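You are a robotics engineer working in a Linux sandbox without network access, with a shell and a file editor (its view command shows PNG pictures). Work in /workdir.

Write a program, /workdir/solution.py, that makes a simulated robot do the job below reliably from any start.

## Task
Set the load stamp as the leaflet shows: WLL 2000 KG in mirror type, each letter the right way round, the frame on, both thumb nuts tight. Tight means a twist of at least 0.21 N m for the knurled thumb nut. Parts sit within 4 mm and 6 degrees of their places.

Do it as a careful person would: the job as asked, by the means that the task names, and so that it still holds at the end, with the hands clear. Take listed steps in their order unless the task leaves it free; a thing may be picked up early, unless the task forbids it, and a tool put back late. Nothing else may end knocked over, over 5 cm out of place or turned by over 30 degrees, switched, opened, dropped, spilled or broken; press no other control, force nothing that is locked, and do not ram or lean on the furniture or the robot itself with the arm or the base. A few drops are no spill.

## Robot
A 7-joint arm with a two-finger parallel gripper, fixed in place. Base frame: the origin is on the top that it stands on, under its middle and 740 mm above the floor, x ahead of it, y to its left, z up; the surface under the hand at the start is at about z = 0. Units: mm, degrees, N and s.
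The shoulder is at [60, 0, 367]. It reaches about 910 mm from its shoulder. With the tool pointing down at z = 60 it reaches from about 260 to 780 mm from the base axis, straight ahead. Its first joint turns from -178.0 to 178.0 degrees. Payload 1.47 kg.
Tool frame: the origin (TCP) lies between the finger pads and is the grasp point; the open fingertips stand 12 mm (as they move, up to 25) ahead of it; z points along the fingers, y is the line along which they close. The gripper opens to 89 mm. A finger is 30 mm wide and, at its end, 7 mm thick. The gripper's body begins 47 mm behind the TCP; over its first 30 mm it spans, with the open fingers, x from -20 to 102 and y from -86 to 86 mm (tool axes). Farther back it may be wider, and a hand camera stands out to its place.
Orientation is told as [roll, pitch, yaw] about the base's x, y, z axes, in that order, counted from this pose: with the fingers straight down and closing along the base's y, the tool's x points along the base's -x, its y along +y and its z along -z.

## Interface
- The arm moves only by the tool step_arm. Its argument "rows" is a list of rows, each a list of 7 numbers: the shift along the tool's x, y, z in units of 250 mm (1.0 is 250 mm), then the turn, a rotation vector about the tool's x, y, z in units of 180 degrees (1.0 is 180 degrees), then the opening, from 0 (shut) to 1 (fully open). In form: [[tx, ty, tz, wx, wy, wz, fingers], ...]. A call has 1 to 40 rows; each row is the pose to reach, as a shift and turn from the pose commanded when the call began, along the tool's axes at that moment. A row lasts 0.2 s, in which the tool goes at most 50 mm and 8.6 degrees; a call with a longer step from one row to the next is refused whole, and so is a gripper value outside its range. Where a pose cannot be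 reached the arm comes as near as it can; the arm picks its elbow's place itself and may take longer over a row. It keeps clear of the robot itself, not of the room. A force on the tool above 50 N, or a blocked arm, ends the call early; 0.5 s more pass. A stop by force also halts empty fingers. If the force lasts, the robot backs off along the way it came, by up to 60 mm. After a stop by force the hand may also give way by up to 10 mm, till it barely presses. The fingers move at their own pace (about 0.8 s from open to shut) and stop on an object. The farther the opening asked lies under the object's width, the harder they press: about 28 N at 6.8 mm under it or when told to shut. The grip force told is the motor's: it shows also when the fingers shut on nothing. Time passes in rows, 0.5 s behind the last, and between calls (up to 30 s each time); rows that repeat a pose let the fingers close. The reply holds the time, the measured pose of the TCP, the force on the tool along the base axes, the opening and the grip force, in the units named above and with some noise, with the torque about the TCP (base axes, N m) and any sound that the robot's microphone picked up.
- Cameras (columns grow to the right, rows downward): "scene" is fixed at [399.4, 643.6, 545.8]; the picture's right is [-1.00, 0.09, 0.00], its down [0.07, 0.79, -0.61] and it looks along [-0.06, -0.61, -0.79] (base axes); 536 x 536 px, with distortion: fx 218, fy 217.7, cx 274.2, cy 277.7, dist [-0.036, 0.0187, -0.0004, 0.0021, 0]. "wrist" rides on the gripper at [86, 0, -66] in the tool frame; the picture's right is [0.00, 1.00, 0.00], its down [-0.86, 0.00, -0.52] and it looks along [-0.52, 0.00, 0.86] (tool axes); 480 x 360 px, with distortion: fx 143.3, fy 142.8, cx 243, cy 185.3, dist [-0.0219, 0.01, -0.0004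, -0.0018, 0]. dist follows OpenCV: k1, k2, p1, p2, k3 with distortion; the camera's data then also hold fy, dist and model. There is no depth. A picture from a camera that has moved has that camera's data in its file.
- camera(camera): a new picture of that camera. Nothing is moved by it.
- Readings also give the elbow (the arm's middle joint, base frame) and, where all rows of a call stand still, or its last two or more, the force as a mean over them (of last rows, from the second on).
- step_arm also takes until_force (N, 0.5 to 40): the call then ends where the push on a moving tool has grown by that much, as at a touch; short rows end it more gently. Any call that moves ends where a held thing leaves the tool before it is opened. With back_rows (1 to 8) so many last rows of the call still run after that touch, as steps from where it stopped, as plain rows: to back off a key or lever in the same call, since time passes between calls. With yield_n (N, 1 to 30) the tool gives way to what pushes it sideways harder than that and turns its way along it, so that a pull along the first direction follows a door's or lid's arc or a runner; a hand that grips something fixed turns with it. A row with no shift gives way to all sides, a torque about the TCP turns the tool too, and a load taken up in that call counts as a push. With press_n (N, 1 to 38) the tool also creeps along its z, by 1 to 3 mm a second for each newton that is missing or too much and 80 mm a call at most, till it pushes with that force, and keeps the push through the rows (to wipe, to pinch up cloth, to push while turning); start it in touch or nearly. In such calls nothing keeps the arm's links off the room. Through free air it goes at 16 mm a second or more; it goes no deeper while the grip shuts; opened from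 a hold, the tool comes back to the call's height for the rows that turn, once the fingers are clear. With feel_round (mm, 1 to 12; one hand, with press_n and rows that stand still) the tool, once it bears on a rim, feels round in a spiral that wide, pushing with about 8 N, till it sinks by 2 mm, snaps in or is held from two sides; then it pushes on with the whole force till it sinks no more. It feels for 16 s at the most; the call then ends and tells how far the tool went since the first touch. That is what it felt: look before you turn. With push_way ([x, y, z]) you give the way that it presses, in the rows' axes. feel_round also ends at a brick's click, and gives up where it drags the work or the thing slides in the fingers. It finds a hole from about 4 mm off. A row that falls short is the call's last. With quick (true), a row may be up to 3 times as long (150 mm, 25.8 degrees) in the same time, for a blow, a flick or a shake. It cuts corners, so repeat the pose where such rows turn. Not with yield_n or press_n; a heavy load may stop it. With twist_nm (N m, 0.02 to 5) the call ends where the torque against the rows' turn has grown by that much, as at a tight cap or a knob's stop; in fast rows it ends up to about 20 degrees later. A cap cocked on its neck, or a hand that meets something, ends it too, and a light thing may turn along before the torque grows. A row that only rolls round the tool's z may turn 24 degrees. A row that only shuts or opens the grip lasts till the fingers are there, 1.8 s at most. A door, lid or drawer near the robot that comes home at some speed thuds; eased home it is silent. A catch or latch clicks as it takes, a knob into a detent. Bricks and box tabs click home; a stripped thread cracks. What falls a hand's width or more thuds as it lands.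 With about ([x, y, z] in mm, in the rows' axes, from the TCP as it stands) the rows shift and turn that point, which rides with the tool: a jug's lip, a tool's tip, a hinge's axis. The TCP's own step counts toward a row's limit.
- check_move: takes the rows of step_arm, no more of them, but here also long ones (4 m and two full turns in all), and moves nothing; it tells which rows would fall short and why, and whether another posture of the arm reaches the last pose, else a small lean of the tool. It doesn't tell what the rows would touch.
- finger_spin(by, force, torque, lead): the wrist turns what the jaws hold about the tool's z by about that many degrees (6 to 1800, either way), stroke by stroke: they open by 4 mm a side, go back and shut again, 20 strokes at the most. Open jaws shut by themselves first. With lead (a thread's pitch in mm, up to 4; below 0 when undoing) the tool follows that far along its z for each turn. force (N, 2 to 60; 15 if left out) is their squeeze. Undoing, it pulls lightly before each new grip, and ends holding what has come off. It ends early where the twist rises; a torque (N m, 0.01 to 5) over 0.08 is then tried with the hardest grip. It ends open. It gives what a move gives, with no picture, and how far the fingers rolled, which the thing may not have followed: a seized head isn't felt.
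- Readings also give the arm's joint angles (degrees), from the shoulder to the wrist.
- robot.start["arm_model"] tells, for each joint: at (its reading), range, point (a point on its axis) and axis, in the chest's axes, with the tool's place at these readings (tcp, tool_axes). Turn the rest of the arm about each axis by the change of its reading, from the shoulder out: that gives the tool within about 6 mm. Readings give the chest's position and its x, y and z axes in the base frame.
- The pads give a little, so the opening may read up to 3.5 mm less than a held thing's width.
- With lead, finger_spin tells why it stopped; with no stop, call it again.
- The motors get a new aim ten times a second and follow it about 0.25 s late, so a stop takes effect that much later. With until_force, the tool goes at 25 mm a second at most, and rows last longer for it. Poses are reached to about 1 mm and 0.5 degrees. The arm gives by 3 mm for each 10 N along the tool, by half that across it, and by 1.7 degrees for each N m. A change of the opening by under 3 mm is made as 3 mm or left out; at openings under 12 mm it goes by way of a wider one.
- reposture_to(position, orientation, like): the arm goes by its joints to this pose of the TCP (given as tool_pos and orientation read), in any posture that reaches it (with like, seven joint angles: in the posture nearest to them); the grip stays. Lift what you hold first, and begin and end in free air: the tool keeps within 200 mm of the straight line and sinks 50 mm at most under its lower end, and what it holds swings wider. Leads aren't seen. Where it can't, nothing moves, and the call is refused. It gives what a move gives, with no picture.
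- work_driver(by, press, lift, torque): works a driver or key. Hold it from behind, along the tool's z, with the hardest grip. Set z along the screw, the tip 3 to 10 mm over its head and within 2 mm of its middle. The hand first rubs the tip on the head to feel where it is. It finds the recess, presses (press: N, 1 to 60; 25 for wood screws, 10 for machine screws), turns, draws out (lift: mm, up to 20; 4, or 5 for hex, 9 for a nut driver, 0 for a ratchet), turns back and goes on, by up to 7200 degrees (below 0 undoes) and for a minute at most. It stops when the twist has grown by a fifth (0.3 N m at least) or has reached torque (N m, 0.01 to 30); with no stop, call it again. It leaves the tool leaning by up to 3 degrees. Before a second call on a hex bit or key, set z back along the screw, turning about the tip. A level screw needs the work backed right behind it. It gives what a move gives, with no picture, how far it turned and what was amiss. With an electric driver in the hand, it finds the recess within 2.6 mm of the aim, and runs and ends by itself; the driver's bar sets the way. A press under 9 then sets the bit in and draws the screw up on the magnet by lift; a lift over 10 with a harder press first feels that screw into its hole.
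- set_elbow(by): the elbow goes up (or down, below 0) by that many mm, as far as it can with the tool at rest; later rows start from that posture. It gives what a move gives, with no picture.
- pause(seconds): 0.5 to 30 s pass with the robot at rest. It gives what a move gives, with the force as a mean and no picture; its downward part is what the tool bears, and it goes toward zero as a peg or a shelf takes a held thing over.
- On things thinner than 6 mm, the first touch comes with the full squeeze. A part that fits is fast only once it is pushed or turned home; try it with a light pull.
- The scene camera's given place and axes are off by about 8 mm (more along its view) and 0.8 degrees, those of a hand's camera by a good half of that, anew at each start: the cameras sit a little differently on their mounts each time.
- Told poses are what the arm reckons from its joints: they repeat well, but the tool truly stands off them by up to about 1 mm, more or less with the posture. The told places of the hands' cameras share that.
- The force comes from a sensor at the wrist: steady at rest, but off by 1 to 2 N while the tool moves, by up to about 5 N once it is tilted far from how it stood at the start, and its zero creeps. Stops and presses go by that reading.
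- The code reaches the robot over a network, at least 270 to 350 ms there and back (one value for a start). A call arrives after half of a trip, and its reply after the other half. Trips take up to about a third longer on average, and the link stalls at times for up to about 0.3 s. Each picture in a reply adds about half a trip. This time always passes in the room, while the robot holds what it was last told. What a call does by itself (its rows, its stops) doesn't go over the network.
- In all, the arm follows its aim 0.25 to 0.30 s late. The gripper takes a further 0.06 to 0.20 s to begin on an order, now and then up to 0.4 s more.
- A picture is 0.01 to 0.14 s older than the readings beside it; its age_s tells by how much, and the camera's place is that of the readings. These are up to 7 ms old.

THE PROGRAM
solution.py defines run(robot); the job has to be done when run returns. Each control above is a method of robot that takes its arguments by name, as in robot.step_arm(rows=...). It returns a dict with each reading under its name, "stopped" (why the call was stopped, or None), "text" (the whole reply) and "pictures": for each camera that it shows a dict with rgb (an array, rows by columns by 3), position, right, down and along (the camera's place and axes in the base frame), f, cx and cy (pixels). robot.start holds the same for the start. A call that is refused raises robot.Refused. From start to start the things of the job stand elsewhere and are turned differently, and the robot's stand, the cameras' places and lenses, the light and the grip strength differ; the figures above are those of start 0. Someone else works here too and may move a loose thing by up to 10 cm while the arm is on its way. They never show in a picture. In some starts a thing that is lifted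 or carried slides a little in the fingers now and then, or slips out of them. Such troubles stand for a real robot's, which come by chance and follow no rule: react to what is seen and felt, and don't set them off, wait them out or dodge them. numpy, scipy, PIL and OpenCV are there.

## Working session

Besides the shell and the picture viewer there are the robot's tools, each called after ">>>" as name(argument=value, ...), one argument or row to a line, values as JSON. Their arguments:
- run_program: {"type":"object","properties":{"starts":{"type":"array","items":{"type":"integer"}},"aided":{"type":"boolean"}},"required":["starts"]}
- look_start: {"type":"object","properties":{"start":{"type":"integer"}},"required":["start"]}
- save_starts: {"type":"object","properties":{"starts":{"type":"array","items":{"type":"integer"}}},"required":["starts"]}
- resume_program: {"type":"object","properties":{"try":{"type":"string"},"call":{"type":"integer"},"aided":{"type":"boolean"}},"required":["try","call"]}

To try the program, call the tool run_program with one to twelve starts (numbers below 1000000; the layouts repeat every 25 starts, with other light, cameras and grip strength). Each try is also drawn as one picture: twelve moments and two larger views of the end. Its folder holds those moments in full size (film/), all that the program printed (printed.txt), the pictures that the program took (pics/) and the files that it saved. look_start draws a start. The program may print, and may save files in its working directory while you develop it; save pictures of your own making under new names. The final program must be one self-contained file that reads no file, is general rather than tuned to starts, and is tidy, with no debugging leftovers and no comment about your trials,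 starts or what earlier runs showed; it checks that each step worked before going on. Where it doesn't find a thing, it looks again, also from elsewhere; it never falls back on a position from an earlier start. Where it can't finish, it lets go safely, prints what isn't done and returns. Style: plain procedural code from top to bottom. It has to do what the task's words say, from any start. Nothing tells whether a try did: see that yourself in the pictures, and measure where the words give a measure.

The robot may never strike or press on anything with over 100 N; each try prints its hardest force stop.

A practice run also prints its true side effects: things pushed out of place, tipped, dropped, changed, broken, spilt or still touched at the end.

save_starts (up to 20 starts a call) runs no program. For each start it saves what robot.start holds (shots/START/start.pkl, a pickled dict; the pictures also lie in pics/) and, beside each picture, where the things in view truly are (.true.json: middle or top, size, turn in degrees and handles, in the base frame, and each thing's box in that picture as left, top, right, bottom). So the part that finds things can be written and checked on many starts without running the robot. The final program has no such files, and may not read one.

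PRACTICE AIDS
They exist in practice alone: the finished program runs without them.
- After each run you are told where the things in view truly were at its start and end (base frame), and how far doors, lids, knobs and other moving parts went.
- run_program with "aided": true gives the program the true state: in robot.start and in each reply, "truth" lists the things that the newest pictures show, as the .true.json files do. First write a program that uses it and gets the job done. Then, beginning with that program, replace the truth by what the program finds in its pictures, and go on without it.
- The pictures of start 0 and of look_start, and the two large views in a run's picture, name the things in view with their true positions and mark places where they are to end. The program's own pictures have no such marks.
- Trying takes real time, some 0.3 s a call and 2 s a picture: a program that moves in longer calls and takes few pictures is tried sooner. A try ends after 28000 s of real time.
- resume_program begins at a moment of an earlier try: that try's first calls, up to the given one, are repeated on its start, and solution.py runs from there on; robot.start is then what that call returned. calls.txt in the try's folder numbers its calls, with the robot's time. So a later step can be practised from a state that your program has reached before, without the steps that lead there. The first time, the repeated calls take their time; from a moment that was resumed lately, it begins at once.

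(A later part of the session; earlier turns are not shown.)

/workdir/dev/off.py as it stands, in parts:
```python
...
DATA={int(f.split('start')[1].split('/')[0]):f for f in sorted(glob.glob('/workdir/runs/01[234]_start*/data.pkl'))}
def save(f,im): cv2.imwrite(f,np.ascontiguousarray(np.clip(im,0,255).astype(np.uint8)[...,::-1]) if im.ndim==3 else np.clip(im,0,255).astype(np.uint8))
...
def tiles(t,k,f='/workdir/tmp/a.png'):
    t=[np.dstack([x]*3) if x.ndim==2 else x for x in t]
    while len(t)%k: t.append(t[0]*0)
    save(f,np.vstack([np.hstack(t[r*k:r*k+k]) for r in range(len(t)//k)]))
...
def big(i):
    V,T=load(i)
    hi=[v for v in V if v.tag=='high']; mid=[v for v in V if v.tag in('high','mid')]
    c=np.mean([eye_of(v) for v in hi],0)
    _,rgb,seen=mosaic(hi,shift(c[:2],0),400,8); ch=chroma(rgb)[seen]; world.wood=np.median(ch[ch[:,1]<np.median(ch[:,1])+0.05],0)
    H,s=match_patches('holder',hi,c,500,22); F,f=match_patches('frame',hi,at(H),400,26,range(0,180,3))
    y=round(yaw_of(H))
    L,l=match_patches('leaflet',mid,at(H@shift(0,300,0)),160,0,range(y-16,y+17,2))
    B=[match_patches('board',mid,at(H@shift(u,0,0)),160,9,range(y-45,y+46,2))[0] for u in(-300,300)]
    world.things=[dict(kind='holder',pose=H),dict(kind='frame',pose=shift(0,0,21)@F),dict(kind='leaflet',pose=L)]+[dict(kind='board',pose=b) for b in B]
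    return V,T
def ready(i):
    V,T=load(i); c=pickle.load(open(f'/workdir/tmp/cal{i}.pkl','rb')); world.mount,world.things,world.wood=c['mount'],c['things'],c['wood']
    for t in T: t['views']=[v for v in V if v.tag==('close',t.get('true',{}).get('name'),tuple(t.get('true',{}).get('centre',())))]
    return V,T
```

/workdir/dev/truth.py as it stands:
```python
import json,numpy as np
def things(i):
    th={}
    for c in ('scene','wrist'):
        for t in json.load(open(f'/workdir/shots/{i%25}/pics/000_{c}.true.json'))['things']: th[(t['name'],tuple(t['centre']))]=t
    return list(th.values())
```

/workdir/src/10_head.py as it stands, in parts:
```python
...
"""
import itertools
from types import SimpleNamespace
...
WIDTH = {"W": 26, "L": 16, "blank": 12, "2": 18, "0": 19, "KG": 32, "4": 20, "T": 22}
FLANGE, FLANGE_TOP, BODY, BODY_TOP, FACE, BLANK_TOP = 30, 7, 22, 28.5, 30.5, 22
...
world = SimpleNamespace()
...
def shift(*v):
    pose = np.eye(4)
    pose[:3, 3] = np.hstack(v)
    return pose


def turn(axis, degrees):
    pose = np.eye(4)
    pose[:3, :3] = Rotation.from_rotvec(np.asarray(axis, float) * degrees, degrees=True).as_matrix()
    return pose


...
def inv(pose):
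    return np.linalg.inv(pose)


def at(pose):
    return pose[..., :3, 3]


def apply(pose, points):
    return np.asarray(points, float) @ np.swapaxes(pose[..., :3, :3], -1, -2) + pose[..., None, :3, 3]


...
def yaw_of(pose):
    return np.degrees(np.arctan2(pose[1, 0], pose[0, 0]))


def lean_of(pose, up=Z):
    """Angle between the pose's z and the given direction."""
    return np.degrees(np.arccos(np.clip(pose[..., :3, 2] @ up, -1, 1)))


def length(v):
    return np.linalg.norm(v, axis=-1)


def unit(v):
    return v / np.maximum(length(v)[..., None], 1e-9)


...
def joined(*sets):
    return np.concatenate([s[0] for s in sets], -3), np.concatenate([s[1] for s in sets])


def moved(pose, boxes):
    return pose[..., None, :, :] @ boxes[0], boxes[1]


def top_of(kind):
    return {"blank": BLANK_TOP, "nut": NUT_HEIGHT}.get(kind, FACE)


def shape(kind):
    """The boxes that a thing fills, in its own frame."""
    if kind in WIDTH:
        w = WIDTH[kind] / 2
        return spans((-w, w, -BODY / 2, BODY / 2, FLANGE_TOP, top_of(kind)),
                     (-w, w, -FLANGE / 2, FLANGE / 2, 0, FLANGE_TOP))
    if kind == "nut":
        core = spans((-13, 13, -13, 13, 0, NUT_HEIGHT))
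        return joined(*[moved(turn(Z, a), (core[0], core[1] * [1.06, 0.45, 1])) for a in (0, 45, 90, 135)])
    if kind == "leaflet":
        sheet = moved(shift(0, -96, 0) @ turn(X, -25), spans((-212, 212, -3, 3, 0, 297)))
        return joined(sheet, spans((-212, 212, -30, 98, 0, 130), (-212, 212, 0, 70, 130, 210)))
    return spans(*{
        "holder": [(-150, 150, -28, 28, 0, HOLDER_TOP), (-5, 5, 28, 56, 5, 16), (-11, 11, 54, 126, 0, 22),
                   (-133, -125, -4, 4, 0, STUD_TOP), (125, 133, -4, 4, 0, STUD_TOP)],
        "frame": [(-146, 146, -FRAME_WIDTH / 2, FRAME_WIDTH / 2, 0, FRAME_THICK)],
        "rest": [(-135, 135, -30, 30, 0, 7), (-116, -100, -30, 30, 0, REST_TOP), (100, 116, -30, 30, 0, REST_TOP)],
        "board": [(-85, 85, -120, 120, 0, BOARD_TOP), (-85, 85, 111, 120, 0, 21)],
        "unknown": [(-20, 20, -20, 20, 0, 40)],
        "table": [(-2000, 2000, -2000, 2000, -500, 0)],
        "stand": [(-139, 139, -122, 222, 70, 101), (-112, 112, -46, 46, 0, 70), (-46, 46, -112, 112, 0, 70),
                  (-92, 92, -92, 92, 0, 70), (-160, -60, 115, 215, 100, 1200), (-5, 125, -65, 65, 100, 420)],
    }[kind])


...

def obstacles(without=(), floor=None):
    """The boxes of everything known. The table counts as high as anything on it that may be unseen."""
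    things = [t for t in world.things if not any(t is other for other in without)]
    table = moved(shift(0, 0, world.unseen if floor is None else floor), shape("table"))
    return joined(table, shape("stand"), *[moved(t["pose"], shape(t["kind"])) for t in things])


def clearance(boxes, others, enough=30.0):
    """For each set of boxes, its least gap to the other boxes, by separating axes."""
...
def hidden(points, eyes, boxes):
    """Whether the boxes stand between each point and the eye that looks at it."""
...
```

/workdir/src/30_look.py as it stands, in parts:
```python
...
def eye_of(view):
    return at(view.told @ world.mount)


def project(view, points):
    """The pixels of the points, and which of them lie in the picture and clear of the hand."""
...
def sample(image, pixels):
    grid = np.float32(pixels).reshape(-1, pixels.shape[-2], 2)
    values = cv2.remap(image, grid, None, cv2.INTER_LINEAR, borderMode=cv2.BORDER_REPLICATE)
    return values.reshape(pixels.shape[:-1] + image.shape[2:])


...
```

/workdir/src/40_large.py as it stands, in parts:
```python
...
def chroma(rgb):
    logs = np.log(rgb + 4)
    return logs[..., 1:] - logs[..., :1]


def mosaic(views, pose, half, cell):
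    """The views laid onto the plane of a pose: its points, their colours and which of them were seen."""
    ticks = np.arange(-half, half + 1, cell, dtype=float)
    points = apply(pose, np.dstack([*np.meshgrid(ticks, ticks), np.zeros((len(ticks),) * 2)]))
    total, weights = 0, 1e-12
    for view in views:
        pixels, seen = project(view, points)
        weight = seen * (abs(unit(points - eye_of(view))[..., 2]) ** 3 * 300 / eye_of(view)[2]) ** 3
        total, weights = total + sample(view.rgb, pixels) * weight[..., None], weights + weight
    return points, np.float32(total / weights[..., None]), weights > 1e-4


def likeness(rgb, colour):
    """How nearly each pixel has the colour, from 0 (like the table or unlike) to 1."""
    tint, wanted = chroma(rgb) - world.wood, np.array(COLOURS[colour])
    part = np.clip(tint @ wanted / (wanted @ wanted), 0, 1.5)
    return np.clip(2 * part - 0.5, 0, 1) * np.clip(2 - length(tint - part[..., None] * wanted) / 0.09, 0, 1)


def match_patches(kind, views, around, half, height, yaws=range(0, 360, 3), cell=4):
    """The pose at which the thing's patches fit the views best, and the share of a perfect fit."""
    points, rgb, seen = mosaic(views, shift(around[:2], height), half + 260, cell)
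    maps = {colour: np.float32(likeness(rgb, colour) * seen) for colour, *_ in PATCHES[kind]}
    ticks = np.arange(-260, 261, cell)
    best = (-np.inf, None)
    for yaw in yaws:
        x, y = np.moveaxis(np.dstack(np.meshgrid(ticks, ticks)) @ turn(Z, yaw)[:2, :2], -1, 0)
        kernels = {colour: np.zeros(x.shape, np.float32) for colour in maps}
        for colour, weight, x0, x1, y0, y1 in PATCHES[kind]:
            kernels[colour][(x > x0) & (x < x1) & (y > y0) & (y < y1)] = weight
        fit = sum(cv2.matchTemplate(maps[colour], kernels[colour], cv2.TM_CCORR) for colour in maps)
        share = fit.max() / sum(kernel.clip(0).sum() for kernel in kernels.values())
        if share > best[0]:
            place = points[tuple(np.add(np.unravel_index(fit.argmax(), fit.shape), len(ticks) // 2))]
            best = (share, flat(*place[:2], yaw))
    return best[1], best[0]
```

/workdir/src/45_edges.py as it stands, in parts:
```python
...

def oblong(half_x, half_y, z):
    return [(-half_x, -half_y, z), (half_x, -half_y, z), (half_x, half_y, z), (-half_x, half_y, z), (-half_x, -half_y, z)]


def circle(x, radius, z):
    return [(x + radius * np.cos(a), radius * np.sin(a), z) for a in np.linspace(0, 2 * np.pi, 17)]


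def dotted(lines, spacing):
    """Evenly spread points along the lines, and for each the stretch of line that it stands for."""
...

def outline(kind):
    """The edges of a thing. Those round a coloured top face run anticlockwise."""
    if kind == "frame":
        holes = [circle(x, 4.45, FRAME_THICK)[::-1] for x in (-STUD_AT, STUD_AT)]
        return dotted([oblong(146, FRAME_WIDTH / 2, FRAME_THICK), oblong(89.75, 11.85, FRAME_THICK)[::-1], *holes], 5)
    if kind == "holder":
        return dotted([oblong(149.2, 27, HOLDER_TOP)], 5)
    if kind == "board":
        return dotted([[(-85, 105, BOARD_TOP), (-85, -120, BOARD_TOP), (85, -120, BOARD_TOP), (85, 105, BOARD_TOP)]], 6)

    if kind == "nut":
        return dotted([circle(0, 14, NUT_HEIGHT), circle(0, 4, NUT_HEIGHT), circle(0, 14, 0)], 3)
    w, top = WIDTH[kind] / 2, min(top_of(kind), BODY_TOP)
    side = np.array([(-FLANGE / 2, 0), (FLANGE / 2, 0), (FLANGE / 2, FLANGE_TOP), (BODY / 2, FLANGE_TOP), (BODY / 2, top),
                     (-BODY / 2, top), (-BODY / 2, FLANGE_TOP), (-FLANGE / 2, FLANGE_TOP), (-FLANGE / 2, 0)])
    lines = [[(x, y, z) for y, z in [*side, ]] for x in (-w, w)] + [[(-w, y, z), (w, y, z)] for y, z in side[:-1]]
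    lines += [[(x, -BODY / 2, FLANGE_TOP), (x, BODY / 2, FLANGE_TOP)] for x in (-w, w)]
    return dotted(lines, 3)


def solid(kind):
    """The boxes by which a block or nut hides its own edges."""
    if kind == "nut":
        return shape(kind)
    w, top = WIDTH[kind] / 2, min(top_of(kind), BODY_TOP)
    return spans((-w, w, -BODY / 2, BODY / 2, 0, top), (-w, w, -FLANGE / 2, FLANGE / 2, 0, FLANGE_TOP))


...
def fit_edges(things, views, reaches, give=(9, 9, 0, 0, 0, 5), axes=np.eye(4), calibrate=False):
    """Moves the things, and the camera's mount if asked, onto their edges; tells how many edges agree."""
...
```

```bash
cd /workdir && python3 - <<'EOF'
s=open('/workdir/src/45_edges.py').read()
s=s.replace('''def oblong(''','''# The outlines of the raised letters, as they look on the blocks.
GLYPHS = {
    "W": [[(-11.2, 9.1), (-5.2, -9), (-4.2, -9), (0, 2.6), (4.2, -9), (5.2, -9), (11.2, 9.1), (8, 9.1), (4.7, -0.8),
           (1.2, 9.1), (-1.2, 9.1), (-4.7, -0.8), (-8, 9.1)]],
    "L": [[(6.1, 9.2), (2, 9.2), (2, -5.5), (-6.1, -5.5), (-6.1, -9.1), (6.1, -9.1)]],
    "2": [[(6.4, 7.2), (0.6, 9.2), (-3.6, 7.6), (-5.7, 3.9), (-5.2, 0.9), (-0.7, -5.3), (-7, -5.3), (-7, -9.1),
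           (7.2, -9.1), (0.8, -1.4), (-1.4, 2.3), (-0.9, 4.4), (1.6, 5.4), (6.4, 2.7)]],
    "0": [[(0, 9.2), (-3.8, 8), (-6.5, 4.9), (-7.7, 0), (-6.5, -4.9), (-3.8, -8), (0, -9.2), (3.8, -8), (6.5, -4.9),
           (7.7, 0), (6.5, 4.9), (3.8, 8)],
          [(0, 5.4), (2.3, 4), (3, 0), (2.3, -4), (0, -5.4), (-2.3, -4), (-3, 0), (-2.3, 4)]],
    "KG": [[(14.2, 9), (10.9, 9), (10.9, 2.8), (5.9, 9), (1.8, 9), (8.2, 0.3), (0.3, -9), (4.6, -9), (10.9, -2.1),
            (10.9, -9), (14.2, -9)],
           [(-8.8, 9.2), (-13.9, 7.5), (-13.9, 3.9), (-8.9, 5.6), (-5.6, 4.8), (-3.4, 2.2), (-3.4, -2.4), (-6.2, -5.2),
            (-10.8, -5.3), (-10.8, -2.8), (-8, -2.8), (-8, 0.5), (-14.2, 0.5), (-14.2, -7.4), (-8.2, -9.2), (-3.8, -7.9),
            (-1.2, -5), (0.1, 0), (-1.2, 4.9), (-3.8, 7.8)]],
    "4": [[(-6, 9.3), (-6, 0), (-8.4, 0), (-8.4, -3.6), (-6, -3.6), (-6, -9.3), (-1.1, -9.3), (-1.1, -3.6), (8.3, -3.6),
           (8.3, -1.6), (-3.4, 9.3)], [(-1.1, 2.6), (1.4, 0), (-1.1, 0)]],
    "T": [[(-9.2, 9.3), (-9.2, 5.6), (-2.2, 5.6), (-2.2, -9.2), (2.2, -9.2), (2.2, 5.6), (9.2, 5.6), (9.2, 9.3)]],
}


def oblong(''')
s=s.replace('''    return dotted(lines, 3)
''','''    letters = [[(x, y, FACE) for x, y in [*ring, ring[0]]] for ring in GLYPHS.get(kind, [])]
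    return dotted(letters if world.only and letters else lines + letters, 3)
''')
open('/workdir/src/45_edges.py','w').write(s)
EOF
cat > tmp/m6.py <<'EOF'
exec(open('dev/off.py').read())
world.only=True
B=[];E=[]
for i in DATA:
    V,T=ready(i)
    for t in T:
        if t['kind'] in WIDTH and t['tilt']==0 and len(t['views'])>2:
            b=dict(kind=t['kind'],pose=t['pose'].copy()); n=fit_edges([b],t['views'],(2.5,1.5))
            B.append((i,b,t['views'],world.mount)); r=np.median(abs(world.left))
            c=dict(b); fit_edges([c],t['views'],(1.5,),give=(5,5,5,5,5,5))
            e=inv(t['pose'])@b['pose']; E.append([*(at(b['pose'])-at(t['pose']))[:2],yaw_of(e),n/len(world.left),r,apply(c['pose'],[[0,0,30.5]])[0,2]-at(b['pose'])[2],lean_of(c['pose'])])
E=np.array(E); print(E.mean(0),E.std(0),abs(E).max(0))
def avg(k,o,u,v,n):
    g=np.stack(np.meshgrid(np.arange(-20,20,.1)+.05,np.arange(20,-20,-.1)-.05),-1); A=[]
    for i,b,views,m in B:
        if b['kind']!=k: continue
        world.mount=m
        for w in views:
            for s in (0,180):
                P=b['pose']@turn(Z,s)
                if unit(apply(inv(P),[eye_of(w)])[0]-o)@n<0.25: continue
                px,ok=project(w,apply(P,o+g[...,:1]*u+g[...,1:]*v))
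                if ok.all():
                    a=cv2.remap(w.rgb,np.float32(px),None,cv2.INTER_CUBIC); A.append(a/np.mean(w.rgb)*150)
    im=np.ascontiguousarray(np.mean(A,0))
    for x in range(0,400,20):
        for y in range(0,400,20): cv2.circle(im,(x,y),2 if x%100==0 and y%100==0 else 1,(255,0,0) if x==200 or y==200 else (0,0,255),-1)
    return im
out=[]
for k in ('0','L','blank'):
    w=WIDTH[k]/2
    out+=[avg(k,np.array([0,0,min(28.5,top_of(k))]),X,Y,Z),avg(k,np.array([w,0,15]),Y,Z,X),avg(k,np.array([0,-11,15]),X,Z,-Y),avg(k,np.array([0,0,7]),X,Y,Z)]
tiles(out,4)
EOF
python3 tmp/m6.py
```

```text
[ 0.07 -0.06  0.08  0.82  0.31 30.33  1.2 ] [0.53 0.54 0.64 0.12 0.11 0.37 0.99] [ 1.5   1.79  2.82  1.    0.66 31.49  7.73]
```

View /workdir/tmp/a.png

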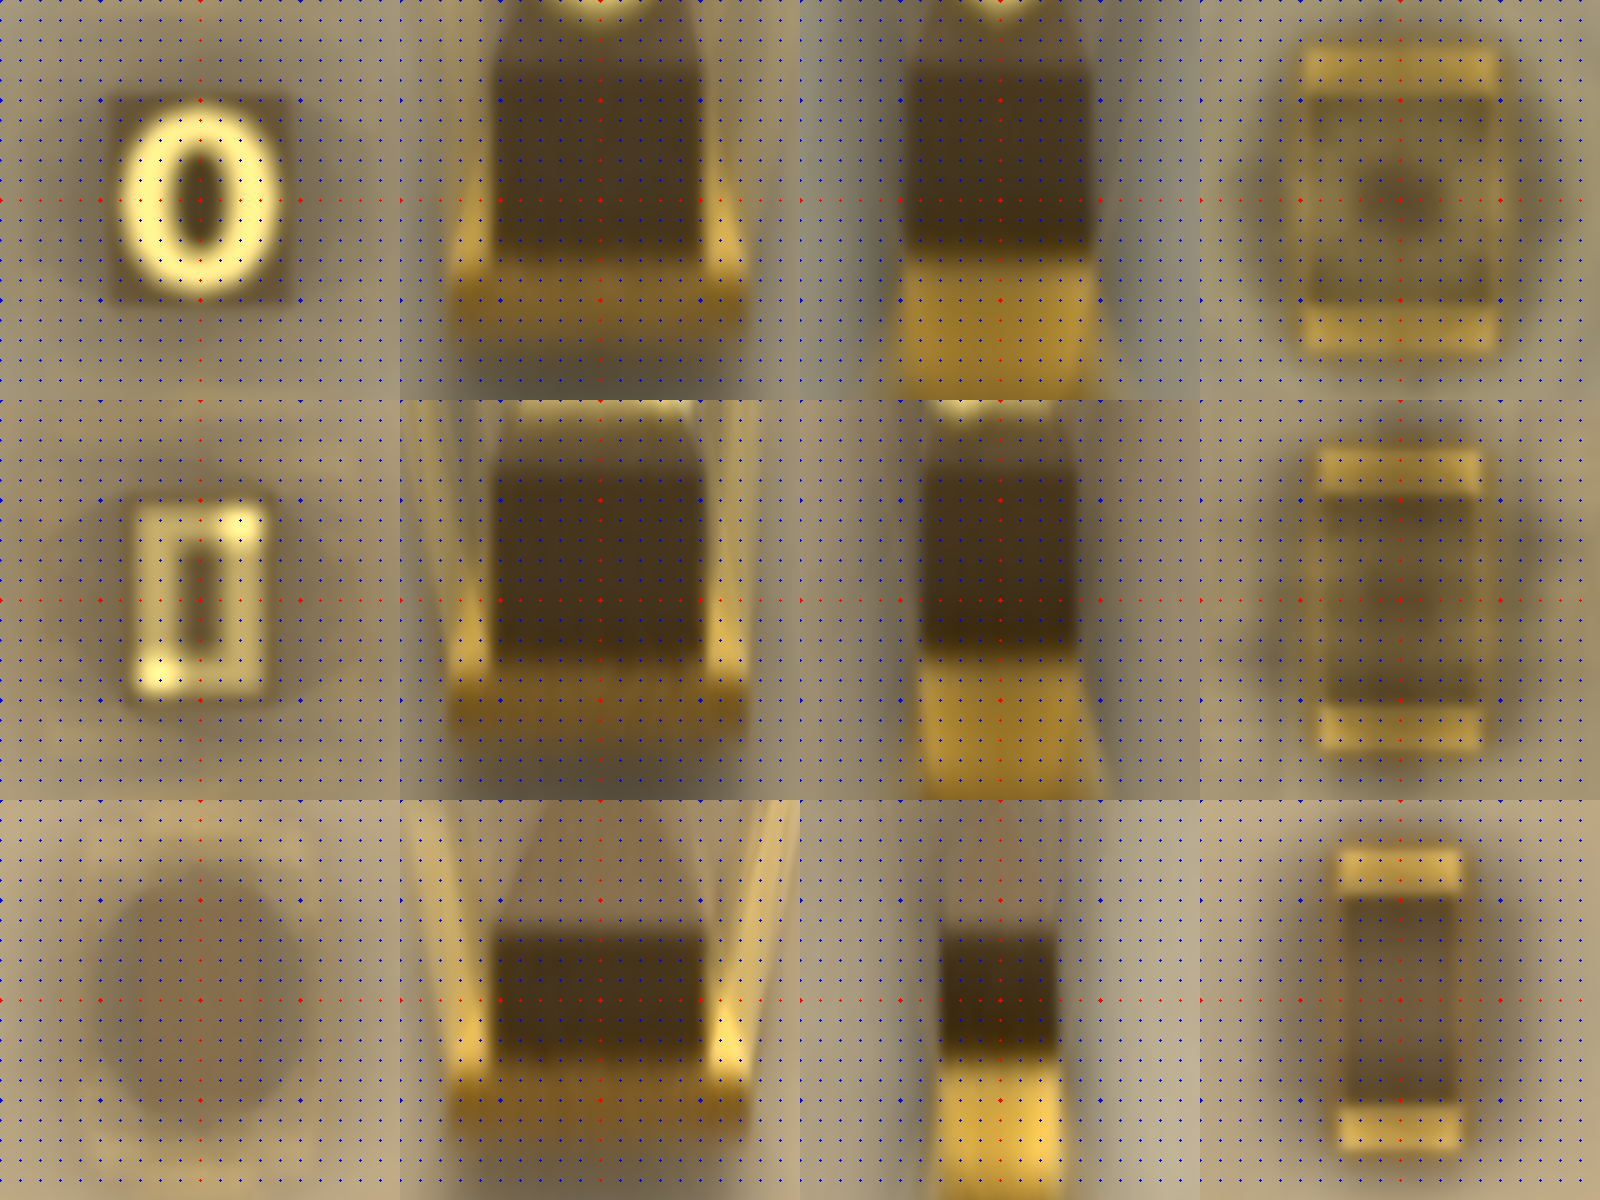

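```bash
cd /workdir && sed -i 's/dotted(letters if world.only and letters else lines + letters, 3)/dotted(lines + letters, 3)/' src/45_edges.py && cat > tmp/m7.py <<'EOF'
exec(open('dev/off.py').read())
C={k:[] for k in('glyph','flange','body','bg')}
rng=np.random.default_rng(0)
for i in DATA:
    V,T=ready(i)
    for t in T:
        if t['kind'] in WIDTH and t['tilt']==0 and len(t['views'])>1:
            b=dict(kind=t['kind'],pose=t['pose'].copy()); fit_edges([b],t['views'],(2.5,1.5)); w=WIDTH[b['kind']]/2
            r=rng.uniform(-1,1,(40,3)); s=np.sign(r[:,:1]); t_=np.sign(r[:,1:2])
            pts={'flange':np.vstack([r*[0,13,1.5]+s*[w,0,0]+[0,0,3.5],r*[w-2,0,1.5]+t_*[0,15,0]+[0,0,3.5],r*[w-2,0,0]+t_*[0,13.2,0]+[0,0,7]]),
                 'body':np.vstack([r*[0,8,4]+s*[w,0,0]+[0,0,15],r*[w-2,0,4]+t_*[0,11,0]+[0,0,15]]),'bg':unit(r*[1,1,0])*rng.uniform(22,50,(40,1))}
            if b['kind']=='0': pts['glyph']=unit(r*[1,1,0])*[5.3,7.3,0]+[0,0,30.5]
            for v in t['views']:
                for k,p in pts.items():
                    P=apply(b['pose'],p); px,ok=project(v,P); ok&=~hidden(P,eye_of(v),moved(b['pose'],solid(b['kind'])))
                    if k!='bg' and k!='glyph':
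                        e=apply(inv(b['pose']),[eye_of(v)])[0]; n=np.where(abs(abs(p[:,:1])-w)<1e-6,np.sign(p[:,:1])*X,np.where(p[:,2:]==7,Z,np.sign(p[:,1:2])*Y)); ok&=(unit(e-p)*n).sum(1)>0.3
                    c=sample(v.rgb,px)[ok]; 
                    C[k]+=list(np.c_[chroma(c)-world.wood,np.log(c[:,1]+4)-np.log(np.median(v.rgb[:190,:,1])+4)])
im=np.zeros((600,1200,3))
for k,col in (('bg',(90,90,255)),('body',(255,60,60)),('flange',(60,255,60)),('glyph',(255,255,255))):
    c=np.array(C[k]); print(k,len(c),np.percentile(c,[5,25,50,75,95],axis=0).T.round(2).tolist())
    c=c[rng.choice(len(c),3000)]
    for a,b,l in c:
        cv2.circle(im,(int(300+a*600),int(250-b*250)),1,col,-1); cv2.circle(im,(int(900+l*200),int(250-b*250)),1,col,-1)
cv2.line(im,(0,250),(1200,250),(128,128,128)); cv2.line(im,(300,0),(300,600),(128,128,128)); cv2.line(im,(900,0),(900,600),(128,128,128))
save('tmp/a.png',im)
EOF
python3 tmp/m7.py
```

```text
bg 17213 [[-0.04, -0.01, 0.1, 0.23, 0.26], [-0.13, -0.03, 0.22, 0.54, 0.58], [-0.73, -0.28, -0.04, 0.11, 0.34]]
body 7576 [[-0.18, -0.11, -0.05, 0.0, 0.06], [-0.74, -0.41, -0.21, -0.05, 0.08], [-1.57, -1.29, -1.13, -0.98, -0.58]]
flange 15643 [[-0.23, -0.11, -0.05, -0.02, 0.08], [-1.15, -0.79, -0.58, -0.41, -0.05], [-1.3, -0.76, -0.46, -0.12, 0.41]]
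glyph 4960 [[0.03, 0.06, 0.07, 0.09, 0.1], [-0.23, -0.16, -0.11, -0.06, 0.03], [-0.14, 0.17, 0.44, 0.57, 0.77]]
```

View /workdir/tmp/a.png

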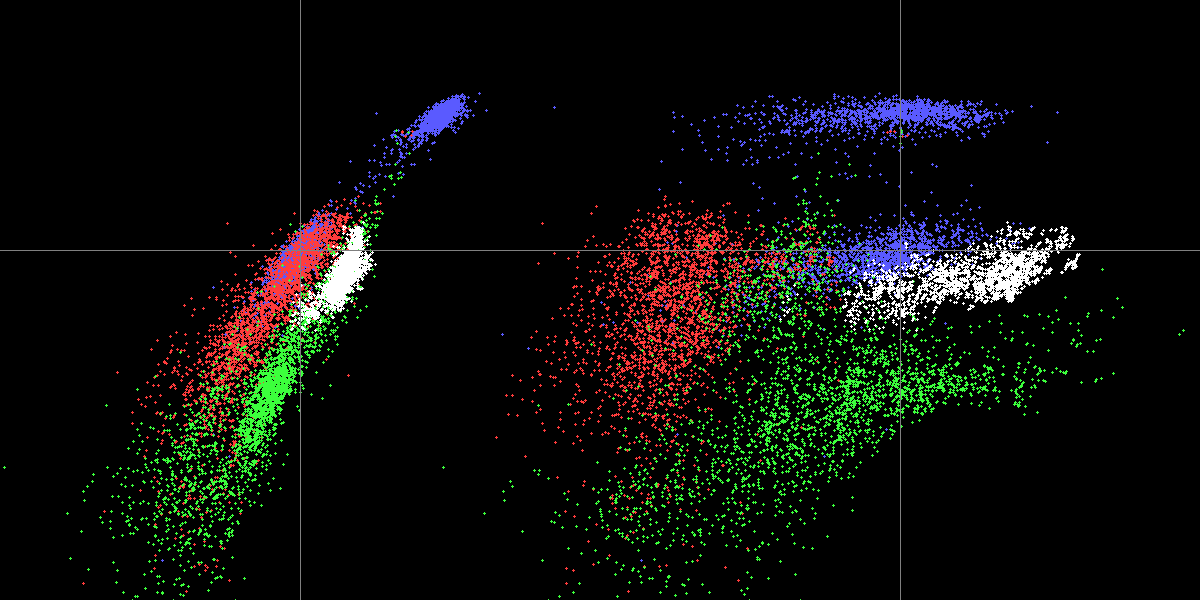

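```bash
cd /workdir && cat > tmp/m8.py <<'EOF'
exec(open('dev/off.py').read())
def cues(v):
    rgb=cv2.GaussianBlur(v.rgb,(0,0),0.8); t=chroma(rgb)-world.wood
    y=np.clip((t@[1,-0.38]-0.035)/0.05,0,1)*np.clip((0.1-t[...,1])/0.1,0,1)*np.clip(rgb[...,0]/np.median(rgb[:190,:,0])*3-0.6,0,1)
    g=rgb[...,1]; med=cv2.medianBlur(g.astype(np.uint8),51)
    d=np.clip((np.log((med+4.)/(g+4))-0.2)/0.4,0,1)
    return np.float32(np.dstack([d,y,likeness(rgb,'grey')*0.5]))
out=[]
for i in (106,117,120,123):
    V,T=ready(i); H=world.things[0]['pose']
    g=np.stack(np.meshgrid(np.arange(-560,560,1.4),np.arange(320,-340,-1.4),[15.]),-1)[:,:,0]
    P=apply(H,g); S=0;W=1e-20
    O=obstacles([t for t in world.things if t['kind']!='leaflet'],0)
    for v in V:
        if v.tag in('ras','cal','mid'):
            px,ok=project(v,P); d=P-eye_of(v); ok[::1]&=~hidden(P,eye_of(v),O); w=ok*(abs(d[...,2])/length(d))**6/d[...,2]**2
            S=S+sample(cues(v),px)*w[...,None]; W=W+w
    im=np.ascontiguousarray(S/W[...,None]*255)
    for t in T:
        if t['kind'] in WIDTH or t['kind']=='nut':
            c=apply(inv(H),[t['true']['centre']])[0]; cv2.circle(im,(int((c[0]+560)/1.4),int((320-c[1])/1.4)),22,(255,255,255) if t['tilt']<1 else (0,255,255))
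    out.append(im)
tiles(out,2)
EOF
python3 tmp/m8.py
```

```text
(no output)
```

View /workdir/tmp/a.png

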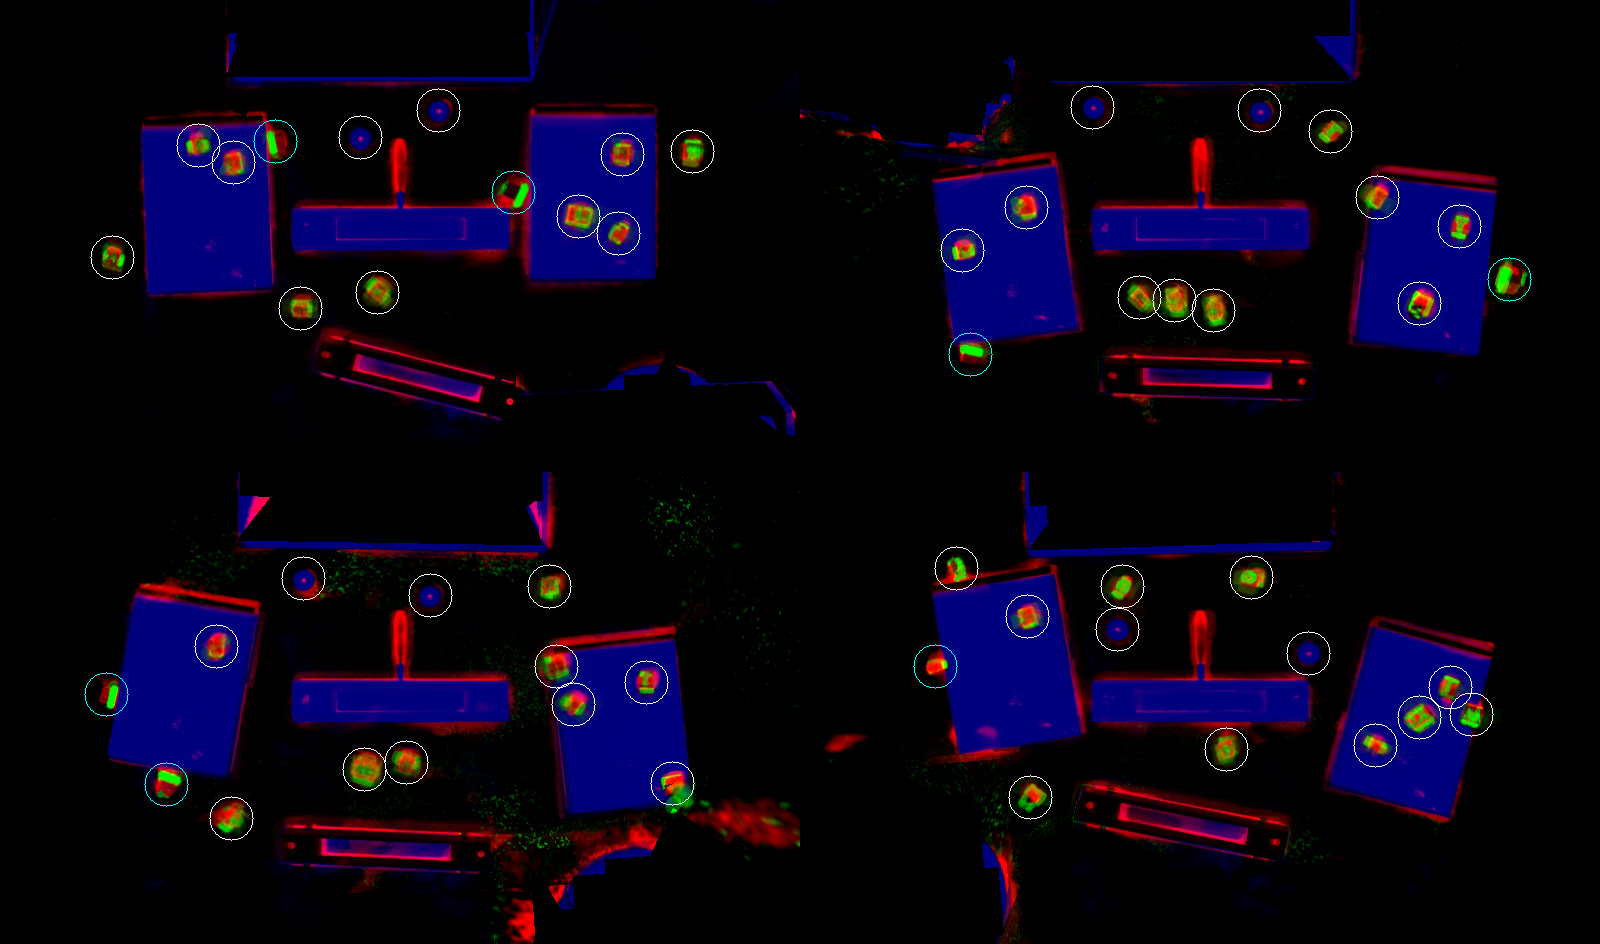

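```bash
cd /workdir && python3 - <<'EOF'
s=open('/workdir/src/40_large.py').read()
a=s.index('def mosaic'); b=s.index('def likeness')
s=s[:a]+'''def mosaic(views, middle, half, cell, cue=lambda rgb: rgb):
    """The views, or a cue in them, laid onto a level plane: its points, their values and which were seen."""
    ticks = np.arange(-half, half + cell / 2, cell, dtype=float)
    points = middle + np.dstack([*np.meshgrid(ticks, ticks), np.zeros((len(ticks),) * 2)])
    tall = joined(shape("stand"), *[moved(leaflet["pose"], shape("leaflet")) for leaflet in known("leaflet")])
    total, weights = 0, 1e-12
    for view in views:
        pixels, seen = project(view, points)
        blocked = np.uint8(hidden(points[::4, ::4], eye_of(view), tall))
        seen &= cv2.resize(cv2.dilate(blocked, None), seen.shape) == 0
        weight = seen * (abs(unit(points - eye_of(view))[..., 2]) ** 3 * 300 / eye_of(view)[2]) ** 3
        total, weights = total + np.atleast_3d(sample(cue(view.rgb), pixels)) * weight[..., None], weights + weight
    return points, np.float32(total / weights[..., None]), weights > 1e-3


'''+s[b:]
s=s.replace("mosaic(views, shift(around[:2], height), half + 260, cell)","mosaic(views, np.array([*around[:2], height]), half + 260, cell)")
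open('/workdir/src/40_large.py','w').write(s)
s=open('/workdir/src/10_head.py').read()
s=s.replace('''def obstacles(''','''def known(*kinds):
    return [thing for thing in world.things if thing["kind"] in kinds]


def obstacles(''')
open('/workdir/src/10_head.py','w').write(s)
s=open('/workdir/dev/off.py').read()
s=s.replace("mosaic(hi,shift(c[:2],0),400,8)","mosaic(hi,c*[1,1,0],400,8)")
open('/workdir/dev/off.py','w').write(s)
s=open('/workdir/src/45_edges.py').read()
s=s.replace("def outline(kind):","@functools.lru_cache(None)\ndef outline(kind):")
open('/workdir/src/45_edges.py','w').write(s)
s=open('/workdir/src/10_head.py').read()
s=s.replace("import itertools","import functools\nimport itertools").replace("def shape(kind):","@functools.lru_cache(None)\ndef shape(kind):")
open('/workdir/src/10_head.py','w').write(s)
EOF
cat > src/50_small.py <<'EOF'

# ---------------------------------------------------------------- finding blocks and nuts

def goldness(rgb):
    """How far each pixel has the colour of a block's foot or letter, from 0 to 1."""
    smooth = cv2.GaussianBlur(rgb, (0, 0), 0.9)
    tint, light = chroma(smooth) - world.wood, smooth[..., 0] / np.median(rgb[:rgb.shape[0] // 2, :, 0])
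    gold = np.clip((tint @ [1, -0.38] - 0.04) / 0.05, 0, 1) * np.clip(1.5 - tint[..., 1] / 0.1, 0, 1)
    return np.float32(gold * np.clip(3 * light - 0.6, 0, 1))


def darkness(rgb):
    green = cv2.GaussianBlur(rgb[..., 1], (0, 0), 0.9)
    return np.float32(np.clip(2.5 * np.log((cv2.medianBlur(np.uint8(green), 51) + 4.0) / (green + 4)) - 0.5, 0, 1))


def likely_spots(views, middle, half, cell=2):
    """Places that may hold a block or a nut which is not known yet: (strength, 'block' or 'nut', point)."""
    def cues(rgb):
        return np.float32(np.dstack([goldness(rgb), darkness(rgb), likeness(rgb, "grey")]))

    points, maps, seen = mosaic(views, np.array([*middle[:2], 14]), half, cell, cues)
    gold, dark, grey = np.moveaxis(cv2.GaussianBlur(maps * seen[..., None], (0, 0), 8 / cell), -1, 0)
    ticks = np.arange(-24, 25, cell)
    radius = np.hypot(*np.meshgrid(ticks, ticks))
    ring, rim = (radius > 5) & (radius < 13), (radius > 17) & (radius < 24)
    nut = cv2.filter2D(maps[..., 2], -1, ring / ring.sum() - 1.5 * rim / rim.sum()) - 2 * gold
    spots = []
    for sort, strength in (("block", np.minimum(gold * 3, 1) * np.minimum(0.3 + dark * 4, 1)), ("nut", nut)):
        strength = strength + (gold * 0.5 if sort == "block" else 0)
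        peaks = (strength == cv2.dilate(np.float32(strength), np.ones((11, 11)))) & (strength > 0.08) & seen
        spots += [(float(value), sort, point) for value, point in zip(strength[peaks], points[peaks])]
    others = obstacles(known("board"), -9)
    free = [clearance((shift(*spot[2][:2], 18)[None], np.ones((1, 3))), others)[0] > 3 for spot in spots]
    return sorted(itertools.compress(spots, free), key=lambda spot: -spot[0])

EOF
cat > tmp/m9.py <<'EOF'
exec(open('dev/off.py').read())
for i in DATA:
    V,T=ready(i); H=world.things[0]['pose']; t0=time.time()
    S=likely_spots([v for v in V if v.tag in('ras','cal','mid')],at(H),560)
    used=set(); res={'block':[],'nut':[]}
    for t in T:
        so='block' if t['kind'] in WIDTH else 'nut' if t['kind']=='nut' else None
        if so:
            d=[length(s[2][:2]-t['true']['centre'][:2]) if s[1]==so else 999 for s in S]; k=int(np.argmin(d)); used.add(k)
            res[so].append((round(S[k][0],2),round(d[k]),t['kind']))
    fp=lambda so:[(round(s[0],2),*apply(inv(H),[s[2]])[0,:2].round().tolist()) for k,s in enumerate(S) if k not in used and s[1]==so][:3]
    print(i,sorted(res['block'])[:2],'maxd',max(r[1] for r in res['block']),'FP',fp('block'),'|',[r[:2] for r in res['nut']],'FP',fp('nut')[:1],round(time.time()-t0,1))
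EOF
python3 tmp/m9.py
```

```text
16 [(0.66, 11, 'blank'), (1.02, 10, 'L')] maxd 12 FP [(0.35, 439.0, 130.0), (0.08, 380.0, 78.0), (0.08, 360.0, 75.0)] | [(0.97, 2), (0.95, 2)] FP [(0.46, -390.0, 404.0)] 0.9
102 [(0.46, 10, 'blank'), (0.97, 7, 'L')] maxd 10 FP [(0.54, -232.0, -129.0), (0.17, 129.0, -270.0)] | [(0.95, 1), (0.98, 0)] FP [(0.51, 377.0, -117.0)] 1.0
105 [(0.27, 9, 'blank'), (0.74, 10, '4')] maxd 20 FP [(0.46, 298.0, -67.0), (0.46, 320.0, -70.0), (0.33, 148.0, -266.0)] | [(0.99, 1), (0.91, 1)] FP [(0.67, -218.0, 243.0)] 1.0
106 [(0.84, 8, '4'), (0.91, 8, 'L')] maxd 11 FP [] | [(0.98, 0), (0.97, 1)] FP [(0.42, -433.0, -464.0)] 1.1
121 [(0.62, 9, 'blank'), (1.05, 8, '4')] maxd 11 FP [(1.22, 364.0, 61.0), (1.2, 147.0, 93.0), (0.17, 187.0, -91.0)] | [(0.97, 1), (0.97, 1)] FP [(0.42, 160.0, 382.0)] 1.0
104 [(0.41, 12, 'blank'), (0.9, 6, '2')] maxd 12 FP [(0.5, -252.0, -169.0)] | [(0.99, 1), (0.98, 1)] FP [(0.53, 88.0, -525.0)] 1.1
107 [(0.61, 15, 'blank'), (1.06, 5, '0')] maxd 15 FP [(0.25, 404.0, 155.0)] | [(0.98, 1), (0.98, 1)] FP [(0.71, 261.0, 296.0)] 0.9
109 [(0.61, 10, 'blank'), (1.01, 5, 'L')] maxd 12 FP [(0.09, 87.0, -38.0), (0.08, 471.0, -147.0)] | [(0.98, 1), (0.98, 1)] FP [(0.63, -207.0, 245.0)] 1.0
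110 [(0.5, 13, 'blank'), (0.79, 17, '0')] maxd 17 FP [(0.52, -1.0, -52.0), (0.32, 126.0, -261.0), (0.2, 158.0, -243.0)] | [(0.96, 0), (0.97, 1)] FP [(0.53, -205.0, 244.0)] 1.0
111 [(0.38, 14, 'blank'), (0.9, 8, 'T')] maxd 14 FP [(0.16, 346.0, -86.0), (0.13, 33.0, -128.0)] | [(0.96, 1), (0.98, 2)] FP [(0.51, 185.0, 128.0)] 1.1
113 [(0.59, 13, 'blank'), (0.61, 11, 'L')] maxd 13 FP [(1.17, 265.0, -37.0), (0.3, -173.0, -132.0), (0.15, 196.0, -112.0)] | [(0.96, 2), (0.96, 2)] FP [(0.51, -207.0, 242.0)] 1.0
115 [(0.43, 9, 'blank'), (0.61, 10, 'L')] maxd 12 FP [(0.53, -241.0, -206.0), (0.18, -36.0, -174.0), (0.12, 79.0, -317.0)] | [(0.86, 0), (0.93, 1)] FP [(0.63, 209.0, 248.0)] 1.1
117 [(1.07, 11, '4'), (1.17, 8, 'L')] maxd 11 FP [(1.17, -77.0, -103.0), (0.18, -280.0, 130.0), (0.12, -316.0, 115.0)] | [(0.99, 1), (0.98, 1)] FP [(0.7, 207.0, 250.0)] 1.0
120 [(0.7, 8, '4'), (0.94, 10, 'W')] maxd 16 FP [(1.04, 2.0, -82.0), (0.84, 207.0, 53.0), (0.22, 126.0, 196.0)] | [(0.99, 2), (0.97, 1)] FP [(0.61, 198.0, 261.0)] 1.1
122 [(0.53, 4, 'L'), (0.72, 12, 'blank')] maxd 12 FP [(0.11, 96.0, -640.0)] | [(0.97, 1), (0.97, 2)] FP [(0.56, 206.0, 252.0)] 1.1
123 [(0.78, 9, 'blank'), (1.06, 5, '4')] maxd 9 FP [(1.07, -227.0, -136.0), (0.13, -266.0, -221.0), (0.13, -281.0, -210.0)] | [(0.95, 2), (0.95, 2)] FP [(0.53, -234.0, 251.0)] 1.0
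124 [(0.96, 7, 'T'), (1.08, 9, '4')] maxd 11 FP [(0.23, 171.0, 157.0), (0.18, -132.0, -641.0), (0.12, 526.0, -163.0)] | [(0.96, 2), (0.98, 1)] FP [(0.61, 188.0, 246.0)] 0.9
```

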